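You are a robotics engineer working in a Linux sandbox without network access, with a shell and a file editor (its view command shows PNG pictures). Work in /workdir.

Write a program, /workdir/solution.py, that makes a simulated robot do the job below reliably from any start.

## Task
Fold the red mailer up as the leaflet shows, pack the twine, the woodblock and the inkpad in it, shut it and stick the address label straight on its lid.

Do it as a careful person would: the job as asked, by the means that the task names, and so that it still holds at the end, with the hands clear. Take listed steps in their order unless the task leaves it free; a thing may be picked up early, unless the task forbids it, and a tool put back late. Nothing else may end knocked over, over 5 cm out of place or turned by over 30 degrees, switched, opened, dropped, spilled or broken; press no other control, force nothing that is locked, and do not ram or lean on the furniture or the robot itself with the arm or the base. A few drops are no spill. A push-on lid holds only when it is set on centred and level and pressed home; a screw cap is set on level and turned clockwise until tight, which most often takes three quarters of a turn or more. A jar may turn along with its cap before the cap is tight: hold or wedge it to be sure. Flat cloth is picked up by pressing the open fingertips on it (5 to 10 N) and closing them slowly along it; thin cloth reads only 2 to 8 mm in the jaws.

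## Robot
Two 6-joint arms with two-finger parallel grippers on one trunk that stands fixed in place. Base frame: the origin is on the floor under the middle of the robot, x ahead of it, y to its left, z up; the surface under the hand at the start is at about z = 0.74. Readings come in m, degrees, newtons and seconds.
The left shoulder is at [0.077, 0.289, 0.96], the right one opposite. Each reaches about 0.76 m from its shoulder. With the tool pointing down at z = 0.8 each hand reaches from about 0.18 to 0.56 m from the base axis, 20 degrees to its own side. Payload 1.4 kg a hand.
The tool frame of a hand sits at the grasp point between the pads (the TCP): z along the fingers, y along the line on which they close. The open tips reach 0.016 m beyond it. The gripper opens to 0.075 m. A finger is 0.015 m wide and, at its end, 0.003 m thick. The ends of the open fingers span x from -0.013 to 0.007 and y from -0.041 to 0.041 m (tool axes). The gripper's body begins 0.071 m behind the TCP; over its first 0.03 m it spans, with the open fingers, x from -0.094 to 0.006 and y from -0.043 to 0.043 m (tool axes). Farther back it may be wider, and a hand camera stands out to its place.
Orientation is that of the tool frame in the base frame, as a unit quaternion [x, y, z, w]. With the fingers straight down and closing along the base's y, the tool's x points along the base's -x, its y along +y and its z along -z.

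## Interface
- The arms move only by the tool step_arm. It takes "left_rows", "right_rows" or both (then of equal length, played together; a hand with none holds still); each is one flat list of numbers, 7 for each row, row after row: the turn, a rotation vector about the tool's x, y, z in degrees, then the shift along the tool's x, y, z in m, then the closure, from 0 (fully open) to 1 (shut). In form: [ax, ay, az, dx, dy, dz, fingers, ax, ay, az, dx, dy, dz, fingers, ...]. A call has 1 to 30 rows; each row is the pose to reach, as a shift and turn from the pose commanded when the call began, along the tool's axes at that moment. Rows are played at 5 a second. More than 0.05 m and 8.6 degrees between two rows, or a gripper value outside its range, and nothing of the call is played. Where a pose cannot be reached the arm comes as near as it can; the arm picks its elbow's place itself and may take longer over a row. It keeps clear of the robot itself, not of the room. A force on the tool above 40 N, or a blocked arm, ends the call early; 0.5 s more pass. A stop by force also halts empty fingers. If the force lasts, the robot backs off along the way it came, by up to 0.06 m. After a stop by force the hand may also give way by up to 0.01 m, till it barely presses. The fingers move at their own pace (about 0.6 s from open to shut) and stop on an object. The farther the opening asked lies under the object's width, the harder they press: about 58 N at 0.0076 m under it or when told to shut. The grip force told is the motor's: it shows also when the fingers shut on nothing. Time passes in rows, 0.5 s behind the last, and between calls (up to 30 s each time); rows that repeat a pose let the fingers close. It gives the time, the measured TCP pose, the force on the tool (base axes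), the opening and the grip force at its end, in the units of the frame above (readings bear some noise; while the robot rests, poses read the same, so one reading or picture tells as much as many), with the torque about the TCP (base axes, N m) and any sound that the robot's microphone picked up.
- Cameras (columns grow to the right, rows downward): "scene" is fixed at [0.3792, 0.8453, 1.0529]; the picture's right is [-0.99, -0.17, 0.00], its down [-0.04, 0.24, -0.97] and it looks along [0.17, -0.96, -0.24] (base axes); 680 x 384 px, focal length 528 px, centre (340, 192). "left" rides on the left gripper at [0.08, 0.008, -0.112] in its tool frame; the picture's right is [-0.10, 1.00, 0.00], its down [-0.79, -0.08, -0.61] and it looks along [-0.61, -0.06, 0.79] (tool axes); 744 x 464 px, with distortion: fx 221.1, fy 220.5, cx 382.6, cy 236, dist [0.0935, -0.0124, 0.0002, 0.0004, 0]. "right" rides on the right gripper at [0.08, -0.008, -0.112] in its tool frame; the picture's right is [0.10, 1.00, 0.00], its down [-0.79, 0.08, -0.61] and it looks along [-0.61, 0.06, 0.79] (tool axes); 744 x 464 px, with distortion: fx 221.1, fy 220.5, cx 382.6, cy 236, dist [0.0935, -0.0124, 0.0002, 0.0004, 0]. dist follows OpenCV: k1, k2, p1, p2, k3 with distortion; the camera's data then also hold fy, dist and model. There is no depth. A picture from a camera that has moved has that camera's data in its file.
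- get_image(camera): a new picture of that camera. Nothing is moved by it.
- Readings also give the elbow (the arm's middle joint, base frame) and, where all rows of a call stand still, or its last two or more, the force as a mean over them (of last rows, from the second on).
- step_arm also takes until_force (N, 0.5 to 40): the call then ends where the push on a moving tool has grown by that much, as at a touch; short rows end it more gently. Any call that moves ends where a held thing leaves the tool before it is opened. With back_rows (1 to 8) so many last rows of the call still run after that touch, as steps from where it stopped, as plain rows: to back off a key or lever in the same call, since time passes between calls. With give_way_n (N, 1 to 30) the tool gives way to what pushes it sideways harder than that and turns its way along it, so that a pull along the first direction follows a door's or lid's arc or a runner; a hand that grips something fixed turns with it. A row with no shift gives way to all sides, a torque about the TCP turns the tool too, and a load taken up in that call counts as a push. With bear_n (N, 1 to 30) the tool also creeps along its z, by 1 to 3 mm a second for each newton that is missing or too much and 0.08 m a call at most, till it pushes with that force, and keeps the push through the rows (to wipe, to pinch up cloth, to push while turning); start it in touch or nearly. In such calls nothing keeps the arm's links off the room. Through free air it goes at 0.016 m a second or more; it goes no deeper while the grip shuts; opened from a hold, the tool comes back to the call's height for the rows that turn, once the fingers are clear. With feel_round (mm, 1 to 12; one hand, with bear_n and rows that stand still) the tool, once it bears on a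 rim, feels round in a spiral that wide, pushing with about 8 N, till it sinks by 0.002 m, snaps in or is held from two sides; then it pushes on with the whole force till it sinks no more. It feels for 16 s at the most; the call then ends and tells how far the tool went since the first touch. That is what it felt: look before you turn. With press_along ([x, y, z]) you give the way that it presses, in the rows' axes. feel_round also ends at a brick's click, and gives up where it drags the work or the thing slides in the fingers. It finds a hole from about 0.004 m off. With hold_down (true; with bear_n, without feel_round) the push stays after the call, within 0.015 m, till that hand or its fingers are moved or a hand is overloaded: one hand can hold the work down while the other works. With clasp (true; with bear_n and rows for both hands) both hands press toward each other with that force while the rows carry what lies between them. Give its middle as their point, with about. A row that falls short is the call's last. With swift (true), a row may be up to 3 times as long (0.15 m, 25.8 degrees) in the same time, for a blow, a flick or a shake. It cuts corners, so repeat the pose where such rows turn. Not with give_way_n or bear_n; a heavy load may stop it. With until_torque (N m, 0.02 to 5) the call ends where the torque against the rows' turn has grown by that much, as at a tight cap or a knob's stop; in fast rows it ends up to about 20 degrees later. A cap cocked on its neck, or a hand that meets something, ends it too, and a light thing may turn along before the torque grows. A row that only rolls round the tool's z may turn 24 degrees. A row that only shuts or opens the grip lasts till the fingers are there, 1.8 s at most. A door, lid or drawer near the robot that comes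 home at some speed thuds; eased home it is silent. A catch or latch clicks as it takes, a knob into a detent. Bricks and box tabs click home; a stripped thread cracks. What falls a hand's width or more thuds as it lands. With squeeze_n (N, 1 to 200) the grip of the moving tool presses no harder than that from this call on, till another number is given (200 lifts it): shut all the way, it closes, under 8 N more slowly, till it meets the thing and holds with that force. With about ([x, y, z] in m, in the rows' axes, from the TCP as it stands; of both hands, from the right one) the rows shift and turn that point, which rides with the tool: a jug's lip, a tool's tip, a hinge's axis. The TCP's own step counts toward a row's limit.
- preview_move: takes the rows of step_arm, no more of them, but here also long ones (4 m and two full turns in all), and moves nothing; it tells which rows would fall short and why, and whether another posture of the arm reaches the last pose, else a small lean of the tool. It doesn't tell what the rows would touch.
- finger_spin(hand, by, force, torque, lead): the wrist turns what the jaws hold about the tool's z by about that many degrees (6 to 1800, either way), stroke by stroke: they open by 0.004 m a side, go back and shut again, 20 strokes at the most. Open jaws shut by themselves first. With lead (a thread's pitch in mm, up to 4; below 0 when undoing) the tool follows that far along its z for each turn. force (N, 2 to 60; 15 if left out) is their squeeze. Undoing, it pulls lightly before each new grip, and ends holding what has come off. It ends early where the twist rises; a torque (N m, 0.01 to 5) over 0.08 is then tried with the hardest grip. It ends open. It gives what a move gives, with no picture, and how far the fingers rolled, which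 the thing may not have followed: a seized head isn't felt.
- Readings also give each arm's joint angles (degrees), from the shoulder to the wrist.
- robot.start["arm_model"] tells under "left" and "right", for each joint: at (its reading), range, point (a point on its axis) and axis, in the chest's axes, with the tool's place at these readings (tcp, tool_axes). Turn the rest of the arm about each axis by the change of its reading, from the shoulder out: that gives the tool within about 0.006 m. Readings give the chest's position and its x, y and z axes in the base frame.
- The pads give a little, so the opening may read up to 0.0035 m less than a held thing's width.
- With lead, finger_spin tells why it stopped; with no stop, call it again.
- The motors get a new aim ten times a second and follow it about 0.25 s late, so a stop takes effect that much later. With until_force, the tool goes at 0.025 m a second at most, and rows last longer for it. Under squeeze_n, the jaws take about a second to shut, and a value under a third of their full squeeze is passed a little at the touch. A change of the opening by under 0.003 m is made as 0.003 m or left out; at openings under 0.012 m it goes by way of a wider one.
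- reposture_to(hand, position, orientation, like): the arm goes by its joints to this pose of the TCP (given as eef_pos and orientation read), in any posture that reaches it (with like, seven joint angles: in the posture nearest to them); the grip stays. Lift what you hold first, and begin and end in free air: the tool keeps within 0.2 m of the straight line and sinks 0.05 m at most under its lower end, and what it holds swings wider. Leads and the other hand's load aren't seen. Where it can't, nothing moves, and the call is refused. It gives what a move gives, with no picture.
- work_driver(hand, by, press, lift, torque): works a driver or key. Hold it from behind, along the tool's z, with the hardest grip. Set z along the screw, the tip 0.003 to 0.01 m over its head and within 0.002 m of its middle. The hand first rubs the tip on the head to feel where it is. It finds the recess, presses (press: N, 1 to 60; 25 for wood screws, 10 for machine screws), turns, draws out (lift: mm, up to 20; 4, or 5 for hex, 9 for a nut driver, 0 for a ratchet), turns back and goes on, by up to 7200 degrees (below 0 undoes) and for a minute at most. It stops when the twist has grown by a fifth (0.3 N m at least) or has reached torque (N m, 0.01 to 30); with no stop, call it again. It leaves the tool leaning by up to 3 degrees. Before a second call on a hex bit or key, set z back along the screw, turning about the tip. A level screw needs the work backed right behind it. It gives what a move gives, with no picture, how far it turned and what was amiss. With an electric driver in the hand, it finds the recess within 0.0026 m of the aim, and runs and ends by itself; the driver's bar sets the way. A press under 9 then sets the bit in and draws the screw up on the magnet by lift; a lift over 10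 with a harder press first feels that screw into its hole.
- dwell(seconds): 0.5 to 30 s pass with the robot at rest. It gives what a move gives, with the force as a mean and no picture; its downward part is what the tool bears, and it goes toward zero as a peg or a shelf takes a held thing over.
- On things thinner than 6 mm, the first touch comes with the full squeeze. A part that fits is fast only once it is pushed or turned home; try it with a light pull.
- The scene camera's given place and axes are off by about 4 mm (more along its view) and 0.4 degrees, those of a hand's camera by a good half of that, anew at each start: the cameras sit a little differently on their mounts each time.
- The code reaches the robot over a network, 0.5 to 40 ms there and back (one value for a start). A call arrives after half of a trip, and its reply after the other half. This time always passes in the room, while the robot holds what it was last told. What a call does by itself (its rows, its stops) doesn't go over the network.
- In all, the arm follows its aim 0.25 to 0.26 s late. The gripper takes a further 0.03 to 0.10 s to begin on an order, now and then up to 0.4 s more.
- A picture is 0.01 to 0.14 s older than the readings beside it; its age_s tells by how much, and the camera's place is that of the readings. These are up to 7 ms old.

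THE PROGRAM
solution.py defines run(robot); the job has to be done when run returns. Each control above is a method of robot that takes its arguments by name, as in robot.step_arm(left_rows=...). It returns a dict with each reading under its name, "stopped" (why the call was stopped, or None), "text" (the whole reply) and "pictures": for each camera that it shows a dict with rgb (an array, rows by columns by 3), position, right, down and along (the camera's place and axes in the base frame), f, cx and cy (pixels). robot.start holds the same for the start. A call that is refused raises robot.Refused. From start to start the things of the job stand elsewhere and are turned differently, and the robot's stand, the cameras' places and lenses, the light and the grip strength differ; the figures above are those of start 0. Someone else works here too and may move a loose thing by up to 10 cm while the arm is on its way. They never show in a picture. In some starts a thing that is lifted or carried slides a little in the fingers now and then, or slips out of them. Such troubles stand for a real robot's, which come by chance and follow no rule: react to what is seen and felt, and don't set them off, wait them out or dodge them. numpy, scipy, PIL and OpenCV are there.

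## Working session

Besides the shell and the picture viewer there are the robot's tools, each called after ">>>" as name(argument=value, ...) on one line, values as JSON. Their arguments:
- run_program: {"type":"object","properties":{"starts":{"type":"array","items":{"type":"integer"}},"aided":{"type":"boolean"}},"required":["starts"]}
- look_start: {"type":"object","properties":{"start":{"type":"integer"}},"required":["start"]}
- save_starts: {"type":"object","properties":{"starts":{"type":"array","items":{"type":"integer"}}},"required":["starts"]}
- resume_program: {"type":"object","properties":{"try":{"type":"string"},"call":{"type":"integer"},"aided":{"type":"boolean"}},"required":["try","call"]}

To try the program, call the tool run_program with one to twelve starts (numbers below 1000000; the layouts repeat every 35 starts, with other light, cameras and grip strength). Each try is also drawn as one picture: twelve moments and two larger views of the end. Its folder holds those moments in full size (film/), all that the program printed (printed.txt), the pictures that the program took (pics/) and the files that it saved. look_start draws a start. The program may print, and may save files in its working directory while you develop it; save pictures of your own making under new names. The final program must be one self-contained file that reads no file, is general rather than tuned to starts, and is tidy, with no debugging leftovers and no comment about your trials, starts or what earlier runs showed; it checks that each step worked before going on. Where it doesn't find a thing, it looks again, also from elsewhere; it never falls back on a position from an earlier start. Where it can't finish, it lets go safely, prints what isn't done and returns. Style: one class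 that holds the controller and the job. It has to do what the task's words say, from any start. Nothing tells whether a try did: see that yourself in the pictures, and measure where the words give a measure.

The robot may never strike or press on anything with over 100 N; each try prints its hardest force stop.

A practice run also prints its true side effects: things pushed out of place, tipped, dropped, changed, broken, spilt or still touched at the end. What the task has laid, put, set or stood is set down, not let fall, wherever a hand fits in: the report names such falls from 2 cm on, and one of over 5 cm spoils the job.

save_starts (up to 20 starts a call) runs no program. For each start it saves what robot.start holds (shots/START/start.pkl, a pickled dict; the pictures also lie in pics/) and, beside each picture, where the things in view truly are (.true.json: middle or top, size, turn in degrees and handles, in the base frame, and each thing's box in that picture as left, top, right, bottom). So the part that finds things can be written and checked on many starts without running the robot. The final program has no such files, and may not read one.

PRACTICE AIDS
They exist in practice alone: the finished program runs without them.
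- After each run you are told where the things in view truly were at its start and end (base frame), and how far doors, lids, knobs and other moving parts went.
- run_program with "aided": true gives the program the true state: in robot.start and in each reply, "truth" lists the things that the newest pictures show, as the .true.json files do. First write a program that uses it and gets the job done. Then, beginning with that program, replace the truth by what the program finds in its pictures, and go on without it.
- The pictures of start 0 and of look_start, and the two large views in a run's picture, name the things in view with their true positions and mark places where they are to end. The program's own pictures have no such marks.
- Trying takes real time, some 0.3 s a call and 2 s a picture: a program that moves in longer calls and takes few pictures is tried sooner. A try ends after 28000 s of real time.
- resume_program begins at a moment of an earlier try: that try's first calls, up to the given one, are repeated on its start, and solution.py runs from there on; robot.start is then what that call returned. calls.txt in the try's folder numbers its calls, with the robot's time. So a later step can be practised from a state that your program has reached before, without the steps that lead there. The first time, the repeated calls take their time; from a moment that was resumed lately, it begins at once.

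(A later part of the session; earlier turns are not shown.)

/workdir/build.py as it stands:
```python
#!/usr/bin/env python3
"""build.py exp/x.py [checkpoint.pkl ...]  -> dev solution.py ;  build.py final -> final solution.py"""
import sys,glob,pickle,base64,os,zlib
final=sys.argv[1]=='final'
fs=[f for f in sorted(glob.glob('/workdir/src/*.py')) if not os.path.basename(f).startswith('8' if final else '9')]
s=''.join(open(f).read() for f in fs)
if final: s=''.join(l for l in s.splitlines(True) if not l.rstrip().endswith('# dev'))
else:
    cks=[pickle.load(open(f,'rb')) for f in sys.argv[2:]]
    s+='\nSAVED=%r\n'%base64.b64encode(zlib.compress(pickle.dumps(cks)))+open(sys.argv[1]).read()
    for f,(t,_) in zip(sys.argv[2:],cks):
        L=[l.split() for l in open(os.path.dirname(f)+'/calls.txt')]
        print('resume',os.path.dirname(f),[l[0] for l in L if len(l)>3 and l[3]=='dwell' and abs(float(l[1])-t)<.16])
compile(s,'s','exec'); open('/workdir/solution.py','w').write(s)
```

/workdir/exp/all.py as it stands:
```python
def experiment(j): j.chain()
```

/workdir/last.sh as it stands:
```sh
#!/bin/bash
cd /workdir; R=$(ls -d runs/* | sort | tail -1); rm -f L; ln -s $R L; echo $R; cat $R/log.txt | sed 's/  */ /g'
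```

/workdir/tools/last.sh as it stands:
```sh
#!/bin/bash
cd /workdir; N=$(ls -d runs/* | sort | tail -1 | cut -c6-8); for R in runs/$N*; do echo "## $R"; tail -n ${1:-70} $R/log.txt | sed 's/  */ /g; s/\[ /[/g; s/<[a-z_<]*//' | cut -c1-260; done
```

>>> resume_program(try="056_start18", call=400, aided=true)

```text
start 18: the program ran to its end; ended at 749 s after 69 calls; force stops 0; side effects: none; picture: runs/059_start18/film.png
truly, at the start (base frame, m): red mailer middle [0.412, -0.105, 0.741], turned -5.0 degrees; twine middle [0.256, 0.166, 0.749], turned -22.0 degrees; red mailer inside top [0.412, -0.101, 0.743], turned -5.0 degrees; woodblock middle [0.309, 0.249, 0.749], turned 77.0 degrees; inkpad middle [0.532, 0.226, 0.749], turned -88.0 degrees; address label middle [0.517, -0.427, 0.815], turned -65.0 degrees; red mailer left lid wing middle [0.328, 0.073, 0.741], turned to 0.0 degrees (shut 90.0, open 0.0); red mailer left front ear middle [0.296, -0.18, 0.741], turned to -0.0 degrees (shut 90.0, open 0.0); red mailer front wall middle [0.405, -0.19, 0.741], turned to 0.0 degrees (shut 90.0, open 0.0); red mailer lid middle [0.425, 0.064, 0.741], turned to -0.0 degrees (shut 90.0, open 0.0); red mailer left back ear middle [0.309, -0.012, 0.741], turned to 0.0 degrees (shut 90.0, open 0.0); red mailer left outer wall middle [0.295, -0.095, 0.741], turned to -0.0 degrees (shut 90.0, open 0.0); red mailer tuck flap middle [0.432, 0.144, 0.741], turned to -0.0 degrees (shut 90.0, open 0.0); red mailer left wall top middle [0.262, -0.093, 0.741], turned to 0.0 degrees (shut 90.0, open 0.0); red mailer left inner wall middle [0.231, -0.09, 0.741], turned to 0.0 degrees (shut 90.0, open 0.0); red mailer back wall middle [0.419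, -0.019, 0.741], turned to -0.0 degrees (shut 90.0, open 0.0)
truly, at the end (base frame, m): address label middle [0.423, -0.043, 0.799], turned -78.0 degrees; red mailer right wall top middle [0.435, -0.106, 0.8], turned to 86.9 degrees (shut 90.0, open 0.0); label feeder middle [0.556, -0.408, 0.777], turned -65.0 degrees; red mailer right outer wall middle [0.435, -0.109, 0.771], turned to 89.6 degrees (shut 90.0, open 0.0); red mailer left wall top middle [0.398, 0.06, 0.8], turned to 82.3 degrees (shut 90.0, open 0.0); red mailer left outer wall middle [0.397, 0.063, 0.771], turned to 89.6 degrees (shut 90.0, open 0.0); red mailer left inner wall middle [0.399, 0.056, 0.772], turned to 96.9 degrees (shut 90.0, open 0.0); folded red t-shirt middle [0.395, -0.645, 0.771], turned -89.0 degrees; red mailer front wall middle [0.361, -0.035, 0.77], turned to 89.3 degrees (shut 90.0, open 0.0); folded red t-shirt middle [0.405, -0.641, 0.75], turned -91.0 degrees; red mailer lid middle [0.417, -0.023, 0.797], turned to 91.3 degrees (shut 90.0, open 0.0)
truly, parts that move: red mailer left lid wing turns from 90 (shut) to 0 (open) degrees: 0 at the start, 0 to 172 on the way, 103.1 at the end; red mailer left front ear turns from 90 (shut) to 0 (open) degrees: -0 at the start, -0 to 89.5 on the way, 89.5 at the end; red mailer front wall turns from 90 (shut) to 0 (open) degrees: 0 at the start, 0 to 89.6 on the way, 89.3 at the end; red mailer lid turns from 90 (shut) to 0 (open) degrees: -0 at the start, -0 to 91.3 on the way, 91.3 at the end; red mailer left back ear turns from 90 (shut) to 0 (open) degrees: 0 at the start, 0 to 0 on the way, 0 at the end; red mailer left outer wall turns from 90 (shut) to 0 (open) degrees: -0 at the start, -0 to 89.6 on the way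, 89.6 at the end; red mailer tuck flap turns from 90 (shut) to 0 (open) degrees: -0 at the start, -0 to 150.1 on the way, 88.3 at the end; red mailer left wall top turns from 90 (shut) to 0 (open) degrees: 0 at the start, 0 to 82.3 on the way, 82.3 at the end
```

```bash
cd /workdir && tools/last.sh
```

```text
## runs/059_start18
[617] ===== 11 shut the lid real 0
[617] grip [-62 -3 70] [-2 1 1]
[624] over: front 90 lid 56 tuck 150 Lfe 90 Louter 90 Ltop 82 Linner 97 Lwing 172 Rtop 85 Rwing 88 |l [-61 -6 92] F[0 5 2] g3.9/57 |r [2 -23 91] F[0 -5 -0] g0.0/42
[625] tuck: tuck 116 |box [448 -54 -96 2] |l [-63 -1 93] F[1 2 -0] g3.5/57 |r [-0 -40 87] F[2 -4 1] g0.0/42
[626] lower: lid 63 |l [-63 -5 84] F[1 3 4] g3.5/58 |r [-1 -43 73] F[-0 -2 2] g0.0/42
[627] lower: lid 68 |l [-63 -7 78] F[0 1 3] g3.5/57 |r [-1 -44 64] F[-0 -1 0] g0.0/42
[628] lower: lid 74 tuck 112 |box [451 -54 -96 2] |l [-62 -8 72] F[0 1 1] g3.5/57 |r [-0 -44 54] F[0 -2 1] g0.0/42
[629] off: back 91 tuck 102 
[639] out: Lwing 103 Router 90 Rinner 94 |box [450 -51 -96 0] 
[647] pressed: lid 91 tuck 88 |r [20 -36 57] F[-0 1 4] g0.0/42
[649] look#134 tuck_in err [-3 3 -0] lid 87/91
[651] ===== 12 stick the label on real 72
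[661] seen label 0.83 [518 -420] err [1 7] 0 z815 tilt0
[661] label plan (np.float64(0.017379915781826915), (0, 0, 45), array([0, 0, -65]))
[674] slid: |box [467 -35 -92 0] |l [-148 -40 53] F[2 5 -1] g0.0/44 |r [40 9 58] F[-1 2 -0] g0.0/43
[683] slid: Rfe 90 Rtop 87 |box [443 -5 -67 0] |l [-93 -100 58] F[-1 1 5] g0.0/44 |r [28 41 60] F[2 3 9] g0.0/44
[696] seen label 0.86 [516 -422] err [-1 6] 0 z815 tilt0
[700] pinched: |r [417 -120 84] F[0 2 2] g0.4/57
[700] pinch [1 -27 11]
[713] laid: |r [19 -22 69] F[1 0 1] g0.4/57
[721] seen label 0.75 [420 -44] err [-3 -1] 2 z803 tilt2
[740] dabbed: |box [416 -23 -78 0] 
[749] DONE
[749] END real 214: front 89 back 91 lid 91 tuck 88 Louter 90 Ltop 82 Linner 97 Lwing 103 Router 90 Rtop 87 Rinner 93 
 rel twi [63 45 14] 129 t1 woo [-9 50 12] 75 t0 ink [51 -4 14] -18 t1 add [21 3 59] 0 t2
```

View /workdir/runs/059_start18/film.png

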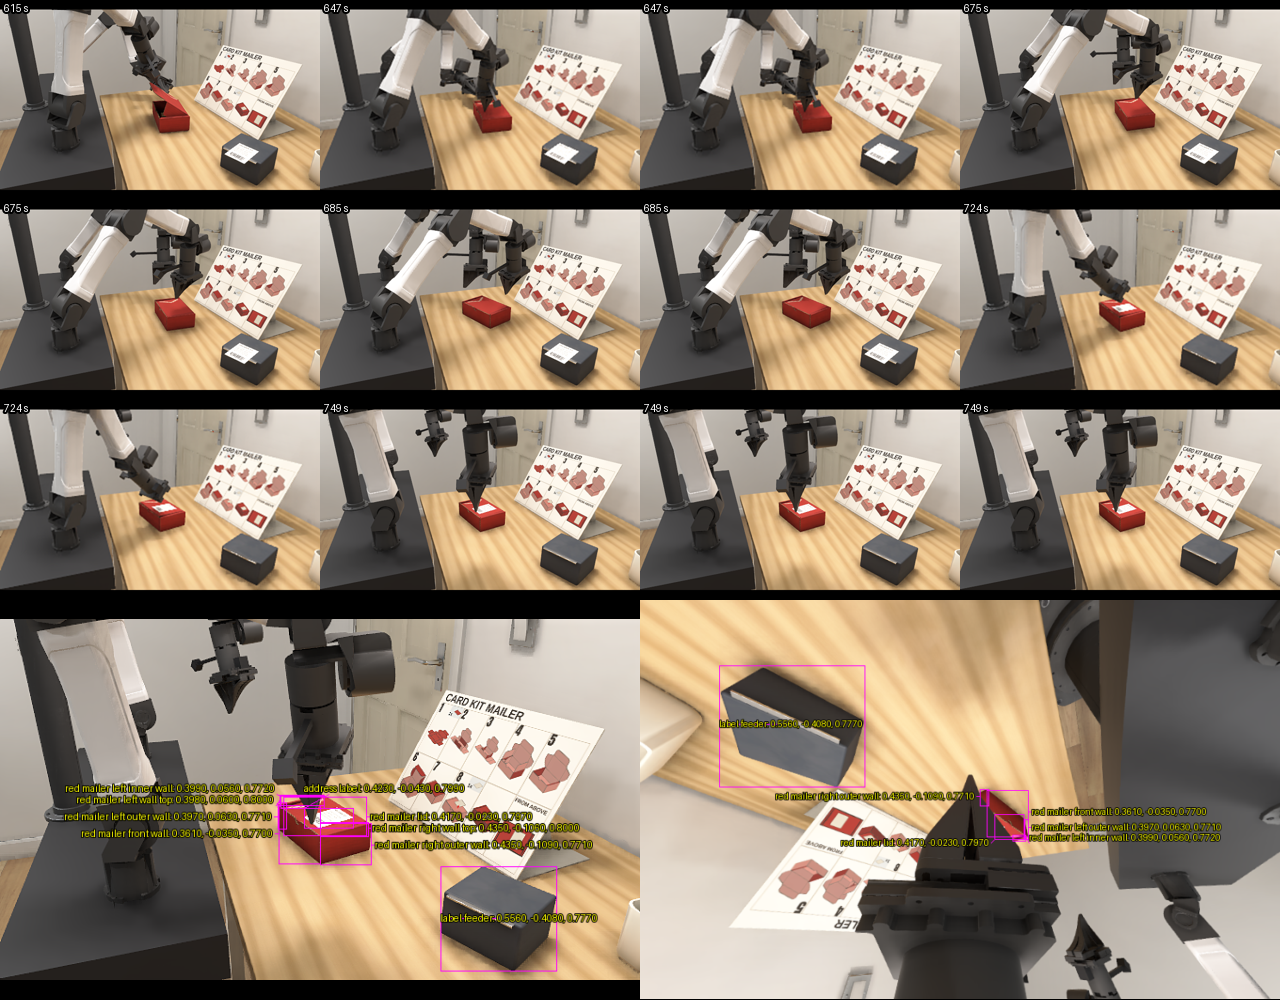

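```bash
cd /workdir && cat src/27_site.py src/05_plan.py; git init -q 2>/dev/null; printf 'runs\nshots\nstart0\n*.pkl\n' > .gitignore; git add -A . >/dev/null 2>&1; git commit -qm "first complete chain" 2>&1 | tail -1
```

```text
    # ------------------------------------------------------------------ laying the blank ready

    def card_room(self, box, outline, shifts=np.zeros((1, 3))):
        """How far an outline of the mailer stays from fixed things, at a pose and shifted from it."""
        rim = apply(box, outline) + shifts[:, None]
        feeder = block_gap(np.concatenate([rim, 0 * rim[..., :1]], -1), *self.blocks["feeder"])
        return np.minimum(feeder, map_value(self.map["low"], rim)).min(1)

    def site_balls(self, place, poses):
        return np.array([arm_balls(hand, self.at(*station, placed(place)), 0.02)
                         for hand in HANDS for station in poses[hand]])

    def choose_site(self, usual, poses, outline, supports):
        """The place near the usual one that leaves the hands room for some poses and the mailer on the table."""
        best = -np.inf, None
        shifts = [np.array([x, y, yaw]) for x in np.arange(-0.02, 0.045, 0.01) for y in np.arange(-0.09, 0.17, 0.015)
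                  for yaw in (-15, -10, -5, 0, 5, 10)]
        for cost, shift in sorted((np.linalg.norm(shift * [0.2, 0.08, 0.0006]), tuple(shift)) for shift in shifts):
            place = np.add(usual, shift)
            box = placed(place)
            room = min(0.025, self.card_room(box, outline)[0],
                       map_value(self.map["edge"], apply(box, np.c_[supports, np.zeros(len(supports))] / 1000)).min())
            if room - cost > best[0]:
                room = min(room, *(gaps.min() for gaps in self.room_gaps(self.site_balls(place, poses)).values()))
            if room - cost > best[0]:
                room = min(room, *(0.002 * self.margin(hand, self.at(*station, box))
                                   for hand in HANDS for station in poses[hand]))
            if room - cost > best[0]:
                best = room - cost, place
        self.note('site', best[1] * [1000, 1000, 1], '%.3f' % best[0])  # dev
        return best[1]

    def plan_slide(self, goal):
        """Poses of the flat blank, in small steps to a place, that keep it on the table and off other things."""
        start = place_of(self.box())
        first, last = (apply(placed(place), HUB) for place in (start, goal))
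        shifts, short = ground_grid((0, 0), 0.12, 0.015, 0).reshape(-1, 3), wrap(goal[2] - start[2])
        goods = np.array([placed(self.things[name])[:3, 3] for name in GOODS])
        plans = []
        for turn in [short] + [short - 360 * np.sign(short)] * int(abs(short) > 140):
            count = int(max(abs(turn) / 10, np.linalg.norm(last - first) / 0.03)) + 1
            path, merits, shift = [], [], np.zeros(3)
            for i in range(1, count + 1):
                hub = first + (last - first) * i / count
                box = placed([*hub[:2], start[2] + turn * i / count], TABLE + CARD / 2) @ pose(-HUB)
                room = np.min([self.card_room(box, FLAT, shifts), map_value(self.map["edge"], hub + shifts) - 0.06,
                               0.1 - np.abs(hub[0] + shifts[:, 0] - 0.42)], axis=0)
                merit = (room.clip(None, 0.025) + 0.15 * blank_gap(box, goods - shifts[:, None]).clip(-0.02, 0.045).sum(1)
                         - 0.03 * np.linalg.norm(shifts, axis=1) - 0.04 * np.linalg.norm(shifts - shift, axis=1)
                         - (np.linalg.norm(shifts, axis=1) > 0.04 * (count - i) + 1e-6))
                shift = shifts[merit.argmax()]
                path.append(pose(shift) @ box)
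                merits.append(merit.max())
            plans.append((min(merits) + np.mean(merits) - 0.0001 * abs(turn), path))
        return max(plans, key=lambda plan: plan[0])[1]

    def slide(self, path, spots):
        """Bear on two spots of the mailer and slide it along as many of some poses as both hands can follow."""
        path = [self.box(), *path]

        def bearing(hand, point):
            out = (point - arm_base(hand))[:2]
            lean = np.clip(170 * (np.linalg.norm(out) - 0.4), -8, 35)
            return pose(point, rot(np.cross([*unit(out), 0], UP), lean) @ hand_axes(-15 * SIDE[hand], 0, -8 * SIDE[hand]))

        tracks = {hand: [] for hand in HANDS}
        for hand in HANDS:
            for spot in spots:
                track = []
                for box in path[:11]:
                    tip = bearing(hand, apply(box, np.divide(spot, 1000)))
                    balls = arm_balls(hand, tip, 0)
                    if (map_value(self.map["edge"], tip[:3, 3]) < 0.025 or arm_angles(hand, tip @ pose(-TIP))[1] < 12
                            or min(gaps.min() for gaps in self.room_gaps(balls).values()) < 0.015):
                        break
                    track.append((tip, balls))
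                tracks[hand].append(track)
        best = 0, None
        for left in tracks[LEFT]:
            for right in tracks[RIGHT]:
                pairs = []
                for (a, own), (b, other) in zip(left, right):
                    if a[1, 3] - b[1, 3] < 0.08 or ball_gap(own, other).min() < 0.035:
                        break
                    pairs.append((a, b))
                if len(pairs) > 1:
                    a, b = (tip[:3, 3] for tip in pairs[0])
                    merit = (len(pairs) - 1) * min(np.linalg.norm(a - b), 0.26) - 0.1 * abs(a[0] + b[0] - 0.8)
                    best = max(best, (merit + 1, pairs), key=lambda entry: entry[0])
        if best[1] is None:
            raise Trouble("the hands cannot both reach the mailer")
        strokes = {}
        for hand, tips in zip(HANDS, zip(*best[1])):
            if ball_gap(arm_balls(hand, tips[0], 0), arm_balls(OTHER[hand], self.tip(OTHER[hand]), 0)).min() < 0.04:
                self.park(OTHER[hand])
            self.go(hand, raised(tips[0], 0.015))
            strokes[hand] = [raised(tips[0], -0.002), self.pushing(hand, tips[0], -7 * UP), None]
            strokes[hand] += [self.pushing(hand, b, 4 * unit(b[:3, 3] - a[:3, 3] + 1e-6) - 7 * UP)
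                              for a, b in zip(tips, tips[1:])]
        for stations in strokes.values():
            moving = [stations[1], *stations[3:]]
            stations[3:] = [blend(a, b, t) for a, b in zip(moving, moving[1:]) for t in (1 / 3, 2 / 3, 1)]
        self.play(strokes)
        self.say('slid', hands=HANDS)  # dev
        self.lift(*HANDS, height=0.06)
        self.box_moved(10, 4, place_of(path[len(best[1]) - 1]))
        self.look(*HANDS, "scene")

    def lies_at(self, place):
        miss = place_of(self.box()) - place
        return np.hypot(*miss[:2]) < 0.012 and abs(wrap(miss[2])) < 4

    def lay_ready(self):
        """Choose where to fold, clear the goods out of the way and slide the blank there."""
        self.sites = {name: self.choose_site(*site) for name, site in SITES.items()}
        boxes = [placed(place) for place in self.sites.values()]
        boxes = [blend(a, b, t) for a, b in zip(boxes, boxes[1:-1]) for t in np.linspace(0, 1, 7)]
        flaps = [np.linalg.norm((np.abs(apply(inv(box), MAP)[..., :2]) - [0.212, 0.06]).clip(0), axis=-1) for box in boxes]
        balls = np.concatenate([self.site_balls(self.sites[name], site[1]) for name, site in SITES.items()]).reshape(-1, 4)
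        low = [np.linalg.norm(MAP[..., :2] - (x, y), axis=-1) - r for x, y, z, r in balls if z - r < TABLE + 0.026]
        room = np.min([blank_gap(box, MAP) for box in self.plan_slide(self.sites["walls"])] + flaps + low, axis=0)
        for name in sorted(GOODS, key=lambda name: map_value(room, self.things[name])):
            if map_value(room, self.things[name]) < 0.036:
                self.set_aside(name, np.minimum(room, blank_gap(self.box(), MAP)))
        self.park(LEFT)
        self.box_moved(2, 1)
        self.look(*HANDS, "scene")
        for _ in range(9):
            if self.lies_at(self.sites["walls"]):
                return
            self.slide(self.plan_slide(self.sites["walls"]), BLANK_SPOTS)
        raise Trouble("the blank would not slide into place")
# Poses from which the left hand's camera gauges its arm: shift from the middle of the work, heading, lean, tilt.
GAUGING = [(0, 0.07, 0.12, -60, 15, 0), (0.05, 0.19, 0.1, -100, 15, -10), (-0.02, 0.16, 0.11, -80, 40, 10),
           (0.1, 0.05, 0.06, -40, 35, 0), (0.05, 0, 0.05, 0, 15, -20), (-0.07, 0.06, 0.045, -30, -8, 0),
           (0, 0.02, 0.045, -110, 20, 25), (-0.01, 0.12, 0.1, -10, 0, 15)]

# How far, try after try, the finger that pries at an edge is rolled down onto the table (degrees).
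PRY_DIPS = (4.5, 5.5, 4, 6.5, 5, 6)

# How the right hand sweeps an ear in: the ear's angle, the fingertips' place (mm), heading, lean and tilt.
EAR_STROKES = {
    "back": [(-55, (114, 106, 30), 104, 31, 54), (20, (123, 51, 29), 92, 31, 53), (50, (112, 34, 23), 87, 36, 53),
             (85, (92, 23, 22), 84, 39, 52), (115, (72, 25, 20), 84, 39, 52), (140, (58, 34, 19), 82, 41, 52),
             (162, (51, 46, 19), 79, 45, 52)],
    "front": [(-55, (113, -102, 32), 122, 37, 21), (20, (123, -45, 32), 122, 37, 21), (50, (112, -28, 32), 122, 37, 21),
              (85, (92, -20, 32), 122, 37, 21), (115, (73, -20, 32), 128, 35, 20), (140, (59, -24, 31), 136, 32, 17),
              (162, (51, -34, 31), 142, 30, 16)],
}

# The sites where the mailer is worked on: the best place, the hands' most awkward poses there (point in mm,
# heading, lean, tilt), the outline that lies on the table and the points that need the table under them.
SIDE_POSES = [((228, -25, 8), 90, 10, 45)] + [stroke[k][1:] for stroke in EAR_STROKES.values() for k in (0, 2, 6)]
FLAT = EDGE_POINT[EDGE_CUT][::4]
FLAPS = FLAT[np.abs(FLAT[:, 1]) < 0.058]
CORNERS = [(-88, -50), (88, -50), (-88, 56), (88, 56)]
SITES = {
    "walls": ((0.43, -0.03, 6),
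              {RIGHT: [((30, -135, 8), 0, 0, 45), ((22, -135, 8), 0, 0, 45), ((30, -76, 8), 0, 12, -21)],
               LEFT: [((0, 288, 8), 0, 0, -48), ((0, 25, 197), 0, 16, -10), ((0, 228, 167), 0, 0, -40),
                      ((22, 15, 20), 0, 0, -36), ((-69, -59, 62), 0, 27, -2)]},
              FLAT, [(30, -125), (-35, 282), (0, 285), (-70, -56), (-70, 56)]),
    RIGHT: ((0.44, 0.0, -80), {RIGHT: SIDE_POSES, LEFT: [((-50, -56, 23), 0, 27, 0)]}, FLAPS, CORNERS),
    LEFT: ((0.44, -0.04, -100),
           {RIGHT: [((85, 0, 6), 90, 30, 0)],
            LEFT: [((-x, y, z), 180 - heading, lean, -tilt) for (x, y, z), heading, lean, tilt in SIDE_POSES]},
           FLAPS.clip(None, 0.09), CORNERS),
    "lid": ((0.42, 0.0, -105), {RIGHT: [((132, 72, 165), 180, 60, 0), ((0, -35, 90), 180, 25, -20)],
                                LEFT: [((-135, 70, 135), 0, 60, 0), ((24, -55, 102), 90, 18, 0),
                                       ((18, -36, 88), 90, 36, 0), ((24, -28, 10), 90, 18, 0), ((-55, -15, 76), 180, -60, -72)]},
            FLAPS.clip(-0.09, 0.09), CORNERS),
}

# Spots on the flat blank (mm) that fingertips may bear on to slide it, and the point that it is turned about.
BLANK_SPOTS = [(s * x, y, 2) for s in (-1, 1) for x, y in
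               ((185, 0), (117, 0), (108, -80), (108, 80), (98, 180), (50, -85), (45, 248), (45, 170), (50, 0), (50, 85))]
HUB = np.array([0.0, 0.055, 0.0])


bash: line 266: git: command not found
```

```bash
cd /workdir && rm -f .gitignore && mkdir -p bak && cp -r src bak/src_059 && python3 build.py exp/all.py && cat > tools/sum.sh <<'EOF'
#!/bin/bash
# sum.sh [tail] [run no]: stage times, force stops and the tail of each log of a batch
cd /workdir; N=${2:-$(ls -d runs/* | sort | tail -1 | cut -c6-8)}
for R in runs/$N*; do echo "## $R $(grep ===== $R/log.txt | awk '{printf "%s%s ",$3,$1}')"; (head -n -${1:-6} $R/log.txt | grep -E "!!.*(stopped|thud)|lost|REACH" | cut -c1-110; tail -n ${1:-6} $R/log.txt) | sed 's/  */ /g; s/\[ /[/g; s/<[a-z_<]*//' | cut -c1-230; done
EOF
chmod +x tools/sum.sh
```

```text
(no output)
```

>>> run_program(starts=[0,1,2,5,6,7], aided=true)

```text
start 0: the program ran to its end; ended at 314 s after 237 calls; force stops 0; side effects: none; picture: runs/060_start0/film.png
truly, at the start (base frame, m): red mailer middle [0.474, -0.103, 0.741], turned -37.0 degrees; twine middle [0.672, 0.295, 0.749], turned 90.0 degrees; red mailer inside top [0.477, -0.1, 0.743], turned -37.0 degrees; woodblock middle [0.413, 0.23, 0.749], turned 170.0 degrees; inkpad middle [0.558, 0.28, 0.749], turned 117.0 degrees; address label middle [0.399, -0.369, 0.815], turned -76.0 degrees; red mailer left inner wall middle [0.328, 0.005, 0.741], turned to 0.0 degrees (shut 90.0, open 0.0); red mailer left wall top middle [0.354, -0.014, 0.741], turned to 0.0 degrees (shut 90.0, open 0.0); red mailer left back ear middle [0.436, 0.03, 0.741], turned to 0.0 degrees (shut 90.0, open 0.0); red mailer left outer wall middle [0.38, -0.033, 0.741],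 turned to -0.0 degrees (shut 90.0, open 0.0); red mailer left lid wing middle [0.497, 0.092, 0.741], turned to 0.0 degrees (shut 90.0, open 0.0); red mailer left front ear middle [0.336, -0.106, 0.741], turned to -0.0 degrees (shut 90.0, open 0.0); red mailer front wall middle [0.423, -0.172, 0.741], turned to 0.0 degrees (shut 90.0, open 0.0); red mailer back wall middle [0.525, -0.035, 0.741], turned to -0.0 degrees (shut 90.0, open 0.0); red mailer lid middle [0.575, 0.033, 0.741], turned to -0.0 degrees (shut 90.0, open 0.0); label feeder middle [0.441, -0.358, 0.777], turned -76.0 degrees
truly, at the end (base frame, m): red mailer middle [0.435, -0.016, 0.742], turned 4.0 degrees; twine middle [0.672, 0.295, 0.749], turned 90.0 degrees; red mailer inside top [0.435, -0.012, 0.743], turned 4.0 degrees; woodblock middle [0.501, 0.343, 0.749], turned 119.0 degrees; inkpad middle [0.558, 0.28, 0.749], turned 117.0 degrees; address label middle [0.399, -0.369, 0.815], turned -76.0 degrees; red mailer lid middle [0.423, 0.153, 0.741], turned to 0.1 degrees (shut 90.0, open 0.0); red mailer back wall middle [0.429, 0.07, 0.742], turned to -0.1 degrees (shut 90.0, open 0.0); red mailer front wall middle [0.441, -0.101, 0.743], turned to 2.9 degrees (shut 90.0, open 0.0); red mailer right lid wing middle [0.521, 0.161, 0.742], turned to 0.2 degrees (shut 90.0, open 0.0); red mailer right back ear middle [0.539, 0.076, 0.742], turned to 0.1 degrees (shut 90.0, open 0.0); red mailer tuck flap middle [0.417, 0.233, 0.742], turned to 0.1 degrees (shut 90.0, open 0.0); red mailer right front ear middle [0.551, -0.092, 0.743], turned to 0.0 degrees (shut 90.0, open 0.0); red mailer left lid wing middle [0.325, 0.147, 0.742], turned to 0.2 degrees (shut 90.0, open 0.0); red mailer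 left back ear middle [0.319, 0.06, 0.742], turned to 0.2 degrees (shut 90.0, open 0.0); red mailer left front ear middle [0.332, -0.108, 0.743], turned to 0.1 degrees (shut 90.0, open 0.0)
truly, parts that move: red mailer left inner wall turns from 90 (shut) to 0 (open) degrees: 0 at the start, 0 to 0 on the way, -0 at the end; red mailer left wall top turns from 90 (shut) to 0 (open) degrees: 0 at the start, 0 to 0 on the way, -0 at the end; red mailer left back ear turns from 90 (shut) to 0 (open) degrees: 0 at the start, 0 to 0.2 on the way, 0.2 at the end; red mailer left outer wall turns from 90 (shut) to 0 (open) degrees: -0 at the start, -0 to 0.1 on the way, 0 at the end; red mailer left lid wing turns from 90 (shut) to 0 (open) degrees: 0 at the start, 0 to 0.2 on the way, 0.2 at the end; red mailer left front ear turns from 90 (shut) to 0 (open) degrees: -0 at the start, -0 to 0.1 on the way, 0.1 at the end; red mailer front wall turns from 90 (shut) to 0 (open) degrees: 0 at the start, 0 to 16 on the way, 2.9 at the end; red mailer back wall turns from 90 (shut) to 0 (open) degrees: -0 at the start, -0.2 to -0 on the way, -0.1 at the end

start 1: the program ran to its end; ended at 807 s after 523 calls; force stops 0; side effects: kit label is still touched; picture: runs/060_start1/film.png
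truly, at the start (base frame, m): red mailer middle [0.52, -0.024, 0.741], turned 70.0 degrees; twine middle [0.355, 0.202, 0.749], turned -174.0 degrees; red mailer inside top [0.516, -0.023, 0.743], turned 70.0 degrees; woodblock middle [0.506, 0.26, 0.749], turned 132.0 degrees; inkpad middle [0.313, 0.294, 0.749], turned 155.0 degrees; address label middle [0.379, -0.312, 0.815], turned -119.0 degrees; red mailer left lid wing middle [0.327, -0.058, 0.741], turned to 0.0 degrees (shut 90.0, open 0.0); red mailer left back ear middle [0.404, -0.099, 0.741], turned to 0.0 degrees (shut 90.0, open 0.0); red mailer lid middle [0.361, 0.034, 0.741], turned to -0.0 degrees (shut 90.0, open 0.0); red mailer back wall middle [0.44, 0.005, 0.741], turned to -0.0 degrees (shut 90.0, open 0.0); red mailer tuck flap middle [0.286, 0.061, 0.741], turned to -0.0 degrees (shut 90.0, open 0.0); red mailer left wall top middle [0.469, -0.165, 0.741], turned to 0.0 degrees (shut 90.0, open 0.0); red mailer left outer wall middle [0.48, -0.135, 0.741], turned to -0.0 degrees (shut 90.0, open 0.0); red mailer left inner wall middle [0.458, -0.195, 0.741], turned to 0.0 degrees (shut 90.0, open 0.0); red mailer right lid wing middle [0.394, 0.126, 0.741], turned to 0.0 degrees (shut 90.0, open 0.0); label feeder middle [0.417, -0.333, 0.777], turned -119.0 degrees
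truly, at the end (base frame, m): address label middle [0.38, -0.088, 0.829], turned -124.0 degrees; red mailer lid middle [0.368, -0.057, 0.799], turned to 90.2 degrees (shut 90.0, open 0.0); red mailer right wall top middle [0.321, -0.128, 0.8], turned to 87.8 degrees (shut 90.0, open 0.0); red mailer right lid wing middle [0.325, -0.122, 0.777], turned to 88.9 degrees (shut 90.0, open 0.0); red mailer back wall middle [0.414, -0.087, 0.772], turned to 91.1 degrees (shut 90.0, open 0.0); red mailer tuck flap middle [0.322, -0.028, 0.771], turned to 89.4 degrees (shut 90.0, open 0.0); red mailer right inner wall middle [0.323, -0.125, 0.772], turned to 91.5 degrees (shut 90.0, open 0.0); red mailer front wall middle [0.32, -0.026, 0.77], turned to 89.3 degrees (shut 90.0, open 0.0); red mailer right outer wall middle [0.319, -0.131, 0.771], turned to 89.5 degrees (shut 90.0, open 0.0); red mailer right front ear middle [0.294, -0.111, 0.77], turned to 89.5 degrees (shut 90.0, open 0.0); red mailer left wall top middle [0.414, 0.015, 0.8], turned to 82.8 degrees (shut 90.0, open 0.0); red mailer left inner wall middle [0.412, 0.011, 0.772], turned to 96.4 degrees (shut 90.0, open 0.0); red mailer left outer wall middle [0.416, 0.017, 0.771], turned to 89.6 degrees (shut 90.0, open 0.0); label feeder middle [0.417, -0.333, 0.777], turned -119.0 degrees; leaflet middle [0.802, -0.076, 0.873], turned -97.0 degrees
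truly, parts that move: red mailer left lid wing turns from 90 (shut) to 0 (open) degrees: 0 at the start, 0 to 172 on the way, 103.2 at the end; red mailer left back ear turns from 90 (shut) to 0 (open) degrees: 0 at the start, -57.9 to 172 on the way, 89.5 at the end; red mailer lid turns from 90 (shut) to 0 (open) degrees: -0 at the start, -44.2 to 91.1 on the way, 90.2 at the end; red mailer back wall turns from 90 (shut) to 0 (open) degrees: -0 at the start, -0.2 to 156.8 on the way, 91.1 at the end; red mailer tuck flap turns from 90 (shut) to 0 (open) degrees: -0 at the start, -18.7 to 140.9 on the way, 89.4 at the end; red mailer left wall top turns from 90 (shut) to 0 (open) degrees: 0 at the start, 0 to 98.9 on the way, 82.8 at the end; red mailer left outer wall turns from 90 (shut) to 0 (open) degrees: -0 at the start, -0 to 90.5 on the way, 89.6 at the end; red mailer left inner wall turns from 90 (shut) to 0 (open) degrees: 0 at the start, 0 to 110 on the way, 96.4 at the end

start 2: the program ran to its end; ended at 617 s after 407 calls; force stops 0; side effects: none; picture: runs/060_start2/film.png
truly, at the start (base frame, m): red mailer middle [0.356, -0.052, 0.741], turned -87.0 degrees; twine middle [0.532, 0.299, 0.749], turned 71.0 degrees; red mailer inside top [0.36, -0.052, 0.743], turned -87.0 degrees; woodblock middle [0.648, 0.156, 0.749], turned -138.0 degrees; inkpad middle [0.417, 0.219, 0.749], turned -46.0 degrees; address label middle [0.485, -0.29, 0.815], turned -107.0 degrees; red mailer front wall middle [0.271, -0.056, 0.741], turned to 0.0 degrees (shut 90.0, open 0.0); red mailer right front ear middle [0.278, -0.166, 0.741], turned to -0.0 degrees (shut 90.0, open 0.0); red mailer right outer wall middle [0.362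, -0.169, 0.741], turned to -0.0 degrees (shut 90.0, open 0.0); red mailer right wall top middle [0.364, -0.202, 0.741], turned to 0.0 degrees (shut 90.0, open 0.0); red mailer back wall middle [0.442, -0.048, 0.741], turned to -0.0 degrees (shut 90.0, open 0.0); red mailer right inner wall middle [0.365, -0.233, 0.741], turned to 0.0 degrees (shut 90.0, open 0.0); red mailer right back ear middle [0.446, -0.157, 0.741], turned to 0.0 degrees (shut 90.0, open 0.0); red mailer left front ear middle [0.267, 0.054, 0.741], turned to -0.0 degrees (shut 90.0, open 0.0); red mailer left outer wall middle [0.351, 0.066, 0.741], turned to -0.0 degrees (shut 90.0, open 0.0); red mailer left inner wall middle [0.347, 0.13, 0.741], turned to 0.0 degrees (shut 90.0, open 0.0)
truly, at the end (base frame, m): red mailer middle [0.422, -0.047, 0.741], turned -100.0 degrees; woodblock middle [0.65, 0.322, 0.749], turned -149.0 degrees; inkpad middle [0.603, 0.245, 0.749], turned -90.0 degrees; address label middle [0.485, -0.29, 0.815], turned -107.0 degrees; red mailer right lid wing middle [0.481, -0.156, 0.852], turned to -0.0 degrees (shut 90.0, open 0.0); red mailer right wall top middle [0.408, -0.131, 0.8], turned to 82.4 degrees (shut 90.0, open 0.0); red mailer left lid wing middle [0.513, 0.037, 0.852], turned to 0.1 degrees (shut 90.0, open 0.0); label feeder middle [0.526, -0.302, 0.777], turned -107.0 degrees; red mailer right outer wall middle [0.408, -0.134, 0.771], turned to 89.6 degrees (shut 90.0, open 0.0); red mailer right inner wall middle [0.409, -0.127, 0.772], turned to 96.9 degrees (shut 90.0, open 0.0); red mailer left wall top middle [0.437, 0.037, 0.8], turned to 82.2 degrees (shut 90.0, open 0.0); red mailer left outer wall middle [0.437, 0.04, 0.771], turned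 to 89.6 degrees (shut 90.0, open 0.0); red mailer left inner wall middle [0.436, 0.033, 0.772], turned to 97.0 degrees (shut 90.0, open 0.0); red mailer tuck flap middle [0.523, -0.064, 0.927], turned to 0.1 degrees (shut 90.0, open 0.0); red mailer front wall middle [0.366, -0.038, 0.77], turned to 89.3 degrees (shut 90.0, open 0.0); red mailer lid middle [0.497, -0.059, 0.851], turned to -18.0 degrees (shut 90.0, open 0.0)
truly, parts that move: red mailer front wall turns from 90 (shut) to 0 (open) degrees: 0 at the start, 0 to 155.8 on the way, 89.3 at the end; red mailer right front ear turns from 90 (shut) to 0 (open) degrees: -0 at the start, -53.9 to 162.8 on the way, 89.5 at the end; red mailer right outer wall turns from 90 (shut) to 0 (open) degrees: -0 at the start, -0 to 90.5 on the way, 89.6 at the end; red mailer right wall top turns from 90 (shut) to 0 (open) degrees: 0 at the start, 0 to 99.5 on the way, 82.4 at the end; red mailer back wall turns from 90 (shut) to 0 (open) degrees: -0 at the start, -0.3 to 157.5 on the way, 89 at the end; red mailer right inner wall turns from 90 (shut) to 0 (open) degrees: 0 at the start, 0 to 109.3 on the way, 96.9 at the end; red mailer right back ear turns from 90 (shut) to 0 (open) degrees: 0 at the start, -60.8 to 166.9 on the way, 89.5 at the end; red mailer left front ear turns from 90 (shut) to 0 (open) degrees: -0 at the start, -24 to 163.2 on the way, 89.5 at the end

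start 5: the program ran to its end; ended at 853 s after 557 calls; force stops 5, the hardest at 44 N; side effects: kit label is still touched; kit box lid is still touched; picture: runs/060_start5/film.png
truly, at the start (base frame, m): red mailer middle [0.471, -0.14, 0.741], turned 129.0 degrees; twine middle [0.429, 0.228, 0.749], turned -64.0 degrees; red mailer inside top [0.468, -0.142, 0.743], turned 129.0 degrees; woodblock middle [0.536, 0.137, 0.749], turned 140.0 degrees; inkpad middle [0.382, 0.133, 0.749], turned 113.0 degrees; address label middle [0.593, -0.436, 0.815], turned -78.0 degrees; red mailer lid middle [0.339, -0.246, 0.741], turned to -0.0 degrees (shut 90.0, open 0.0); red mailer right lid wing middle [0.277, -0.17, 0.741], turned to 0.0 degrees (shut 90.0, open 0.0); red mailer back wall middle [0.405, -0.194, 0.741], turned to -0.0 degrees (shut 90.0, open 0.0); red mailer tuck flap middle [0.277, -0.296, 0.741], turned to -0.0 degrees (shut 90.0, open 0.0); red mailer right back ear middle [0.337, -0.107, 0.741], turned to 0.0 degrees (shut 90.0, open 0.0); red mailer left lid wing middle [0.4, -0.323, 0.741], turned to 0.0 degrees (shut 90.0, open 0.0); red mailer left back ear middle [0.475, -0.278, 0.741], turned to 0.0 degrees (shut 90.0, open 0.0); red mailer right outer wall middle [0.398, -0.048, 0.741], turned to -0.0 degrees (shut 90.0, open 0.0); red mailer right wall top middle [0.377, -0.023, 0.741], turned to 0.0 degrees (shut 90.0, open 0.0); red mailer left outer wall middle [0.545, -0.231, 0.741], turned to -0.0 degrees (shut 90.0, open 0.0)
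truly, at the end (base frame, m): red mailer middle [0.415, -0.027, 0.741], turned -78.0 degrees; inkpad middle [0.395, -0.059, 0.752], turned -168.0 degrees; address label middle [0.425, -0.046, 0.831], turned -77.0 degrees; red mailer tuck flap middle [0.352, -0.041, 0.832], turned to 59.1 degrees (shut 90.0, open 0.0); red mailer lid middle [0.421, -0.026, 0.823], turned to 63.7 degrees (shut 90.0, open 0.0); red mailer right lid wing middle [0.442, -0.121, 0.827], turned to -10.4 degrees (shut 90.0, open 0.0); red mailer right wall top middle [0.433, -0.11, 0.799], turned to 94.8 degrees (shut 90.0, open 0.0); red mailer front wall middle [0.36, -0.039, 0.77], turned to 90.6 degrees (shut 90.0, open 0.0); red mailer right inner wall middle [0.432, -0.106, 0.77], turned to 84.5 degrees (shut 90.0, open 0.0); red mailer left lid wing middle [0.396, 0.043, 0.805], turned to 103.1 degrees (shut 90.0, open 0.0); red mailer right outer wall middle [0.434, -0.113, 0.771], turned to 89.6 degrees (shut 90.0, open 0.0); red mailer back wall middle [0.47, -0.015, 0.771], turned to 90.9 degrees (shut 90.0, open 0.0); red mailer left wall top middle [0.397, 0.056, 0.8], turned to 84.8 degrees (shut 90.0, open 0.0); red mailer left inner wall middle [0.398, 0.053, 0.772], turned to 94.5 degrees (shut 90.0, open 0.0); red mailer left outer wall middle [0.396, 0.06, 0.771], turned to 89.6 degrees (shut 90.0, open 0.0)
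truly, parts that move: red mailer lid turns from 90 (shut) to 0 (open) degrees: -0 at the start, -31.6 to 87.2 on the way, 63.7 at the end; red mailer right lid wing turns from 90 (shut) to 0 (open) degrees: 0 at the start, -24.4 to 24.7 on the way, -10.4 at the end; red mailer back wall turns from 90 (shut) to 0 (open) degrees: -0 at the start, -0.2 to 150.2 on the way, 90.9 at the end; red mailer tuck flap turns from 90 (shut) to 0 (open) degrees: -0 at the start, -19.9 to 149.4 on the way, 59.1 at the end; red mailer right back ear turns from 90 (shut) to 0 (open) degrees: 0 at the start, -33.8 to 157.3 on the way, 89.5 at the end; red mailer left lid wing turns from 90 (shut) to 0 (open) degrees: 0 at the start, 0 to 172 on the way, 103.1 at the end; red mailer left back ear turns from 90 (shut) to 0 (open) degrees: 0 at the start, -33.8 to 172 on the way, 89.5 at the end; red mailer right outer wall turns from 90 (shut) to 0 (open) degrees: -0 at the start, -0 to 90.4 on the way, 89.6 at the end

start 6: the program ran to its end; ended at 777 s after 515 calls; force stops 3, the hardest at 40 N; side effects: kit label is still touched; picture: runs/060_start6/film.png
truly, at the start (base frame, m): red mailer middle [0.377, -0.02, 0.741], turned 124.0 degrees; twine middle [0.586, 0.315, 0.749], turned -79.0 degrees; red mailer inside top [0.374, -0.022, 0.743], turned 124.0 degrees; woodblock middle [0.352, 0.272, 0.749], turned 63.0 degrees; inkpad middle [0.459, 0.26, 0.749], turned -124.0 degrees; address label middle [0.297, -0.332, 0.815], turned -124.0 degrees; red mailer right front ear middle [0.385, 0.118, 0.741], turned to -0.0 degrees (shut 90.0, open 0.0); red mailer right inner wall middle [0.275, 0.13, 0.741], turned to 0.0 degrees (shut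 90.0, open 0.0); red mailer right wall top middle [0.293, 0.104, 0.741], turned to 0.0 degrees (shut 90.0, open 0.0); red mailer right outer wall middle [0.311, 0.077, 0.741], turned to -0.0 degrees (shut 90.0, open 0.0); red mailer back wall middle [0.307, -0.068, 0.741], turned to -0.0 degrees (shut 90.0, open 0.0); red mailer lid middle [0.237, -0.116, 0.741], turned to -0.0 degrees (shut 90.0, open 0.0); red mailer right lid wing middle [0.181, -0.035, 0.741], turned to 0.0 degrees (shut 90.0, open 0.0); red mailer right back ear middle [0.246, 0.023, 0.741], turned to 0.0 degrees (shut 90.0, open 0.0); red mailer left lid wing middle [0.292, -0.197, 0.741], turned to 0.0 degrees (shut 90.0, open 0.0); red mailer left back ear middle [0.37, -0.158, 0.741], turned to 0.0 degrees (shut 90.0, open 0.0)
truly, at the end (base frame, m): address label middle [0.326, -0.349, 0.895], turned -123.0 degrees; label feeder middle [0.332, -0.356, 0.777], turned -124.0 degrees; red mailer right wall top middle [0.442, -0.087, 0.8], turned to 82.7 degrees (shut 90.0, open 0.0); red mailer right outer wall middle [0.442, -0.09, 0.771], turned to 89.6 degrees (shut 90.0, open 0.0); folded red t-shirt middle [0.395, -0.595, 0.771], turned -89.0 degrees; folded red t-shirt middle [0.405, -0.59, 0.75], turned -91.0 degrees; red mailer left outer wall middle [0.459, 0.086, 0.771], turned to 89.6 degrees (shut 90.0, open 0.0); red mailer front wall middle [0.394, 0.004, 0.77], turned to 89.1 degrees (shut 90.0, open 0.0); red mailer lid middle [0.451, -0.002, 0.797], turned to 91.1 degrees (shut 90.0, open 0.0)
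truly, parts that move: red mailer right front ear turns from 90 (shut) to 0 (open) degrees: -0 at the start, -61.7 to 164 on the way, 89.5 at the end; red mailer right inner wall turns from 90 (shut) to 0 (open) degrees: 0 at the start, 0 to 105.2 on the way, 96.5 at the end; red mailer right wall top turns from 90 (shut) to 0 (open) degrees: 0 at the start, 0 to 99.3 on the way, 82.7 at the end; red mailer right outer wall turns from 90 (shut) to 0 (open) degrees: -0 at the start, -0 to 90.4 on the way, 89.6 at the end; red mailer back wall turns from 90 (shut) to 0 (open) degrees: -0 at the start, -0.2 to 155.7 on the way, 91.3 at the end; red mailer lid turns from 90 (shut) to 0 (open) degrees: -0 at the start, -40.5 to 91.1 on the way, 91.1 at the end; red mailer right lid wing turns from 90 (shut) to 0 (open) degrees: 0 at the start, -1.5 to 98.6 on the way, 88.9 at the end; red mailer right back ear turns from 90 (shut) to 0 (open) degrees: 0 at the start, -54 to 167.9 on the way, 89.5 at the end

start 7: the program ran to its end; ended at 642 s after 406 calls; force stops 0; side effects: none; picture: runs/060_start7/film.png
truly, at the start (base frame, m): red mailer middle [0.518, -0.2, 0.741], turned 38.0 degrees; twine middle [0.707, 0.089, 0.749], turned -27.0 degrees; red mailer inside top [0.516, -0.197, 0.743], turned 38.0 degrees; woodblock middle [0.548, 0.237, 0.749], turned 62.0 degrees; inkpad middle [0.65, 0.207, 0.749], turned 66.0 degrees; address label middle [0.68, -0.42, 0.815], turned -129.0 degrees; red mailer left lid wing middle [0.336, -0.126, 0.741], turned to 0.0 degrees (shut 90.0, open 0.0); red mailer left back ear middle [0.38, -0.201, 0.741], turned to 0.0 degrees (shut 90.0, open 0.0); red mailer lid middle [0.414, -0.066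, 0.741], turned to -0.0 degrees (shut 90.0, open 0.0); red mailer back wall middle [0.466, -0.132, 0.741], turned to -0.0 degrees (shut 90.0, open 0.0); red mailer left outer wall middle [0.426, -0.272, 0.741], turned to -0.0 degrees (shut 90.0, open 0.0); red mailer left wall top middle [0.4, -0.292, 0.741], turned to 0.0 degrees (shut 90.0, open 0.0); red mailer left inner wall middle [0.375, -0.312, 0.741], turned to 0.0 degrees (shut 90.0, open 0.0); red mailer tuck flap middle [0.364, -0.003, 0.741], turned to -0.0 degrees (shut 90.0, open 0.0); red mailer right lid wing middle [0.491, -0.005, 0.741], turned to 0.0 degrees (shut 90.0, open 0.0); red mailer left front ear middle [0.484, -0.334, 0.741], turned to -0.0 degrees (shut 90.0, open 0.0)
truly, at the end (base frame, m): red mailer middle [0.451, -0.047, 0.741], turned -100.0 degrees; twine middle [0.705, 0.09, 0.749], turned -27.0 degrees; woodblock middle [0.549, 0.272, 0.749], turned -30.0 degrees; inkpad middle [0.65, 0.207, 0.749], turned 66.0 degrees; address label middle [0.68, -0.42, 0.815], turned -129.0 degrees; red mailer left lid wing middle [0.54, 0.038, 0.853], turned to 0.5 degrees (shut 90.0, open 0.0); red mailer left wall top middle [0.465, 0.037, 0.8], turned to 80.6 degrees (shut 90.0, open 0.0); red mailer left outer wall middle [0.466, 0.04, 0.771], turned to 89.6 degrees (shut 90.0, open 0.0); red mailer left inner wall middle [0.465, 0.033, 0.772], turned to 98.6 degrees (shut 90.0, open 0.0); red mailer lid middle [0.523, -0.059, 0.852], turned to -16.1 degrees (shut 90.0, open 0.0); red mailer back wall middle [0.507, -0.056, 0.771], turned to 89.2 degrees (shut 90.0, open 0.0); red mailer tuck flap middle [0.546, -0.063, 0.929], turned to -0.2 degrees (shut 90.0, open 0.0); red mailer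 front wall middle [0.395, -0.037, 0.77], turned to 89.5 degrees (shut 90.0, open 0.0); red mailer right wall top middle [0.436, -0.131, 0.8], turned to 83.3 degrees (shut 90.0, open 0.0); red mailer right lid wing middle [0.507, -0.156, 0.853], turned to 0.2 degrees (shut 90.0, open 0.0); red mailer right outer wall middle [0.436, -0.134, 0.771], turned to 89.5 degrees (shut 90.0, open 0.0)
truly, parts that move: red mailer left lid wing turns from 90 (shut) to 0 (open) degrees: 0 at the start, 0 to 0.6 on the way, 0.5 at the end; red mailer left back ear turns from 90 (shut) to 0 (open) degrees: 0 at the start, -57.3 to 172 on the way, 89.5 at the end; red mailer lid turns from 90 (shut) to 0 (open) degrees: -0 at the start, -41.3 to 11.3 on the way, -16.1 at the end; red mailer back wall turns from 90 (shut) to 0 (open) degrees: -0 at the start, -0.2 to 156.6 on the way, 89.2 at the end; red mailer left outer wall turns from 90 (shut) to 0 (open) degrees: -0 at the start, -0.3 to 90.4 on the way, 89.6 at the end; red mailer left wall top turns from 90 (shut) to 0 (open) degrees: 0 at the start, 0 to 99.1 on the way, 80.6 at the end; red mailer left inner wall turns from 90 (shut) to 0 (open) degrees: 0 at the start, 0 to 107.7 on the way, 98.6 at the end; red mailer tuck flap turns from 90 (shut) to 0 (open) degrees: -0 at the start, -17.9 to 24.8 on the way, -0.2 at the end
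```

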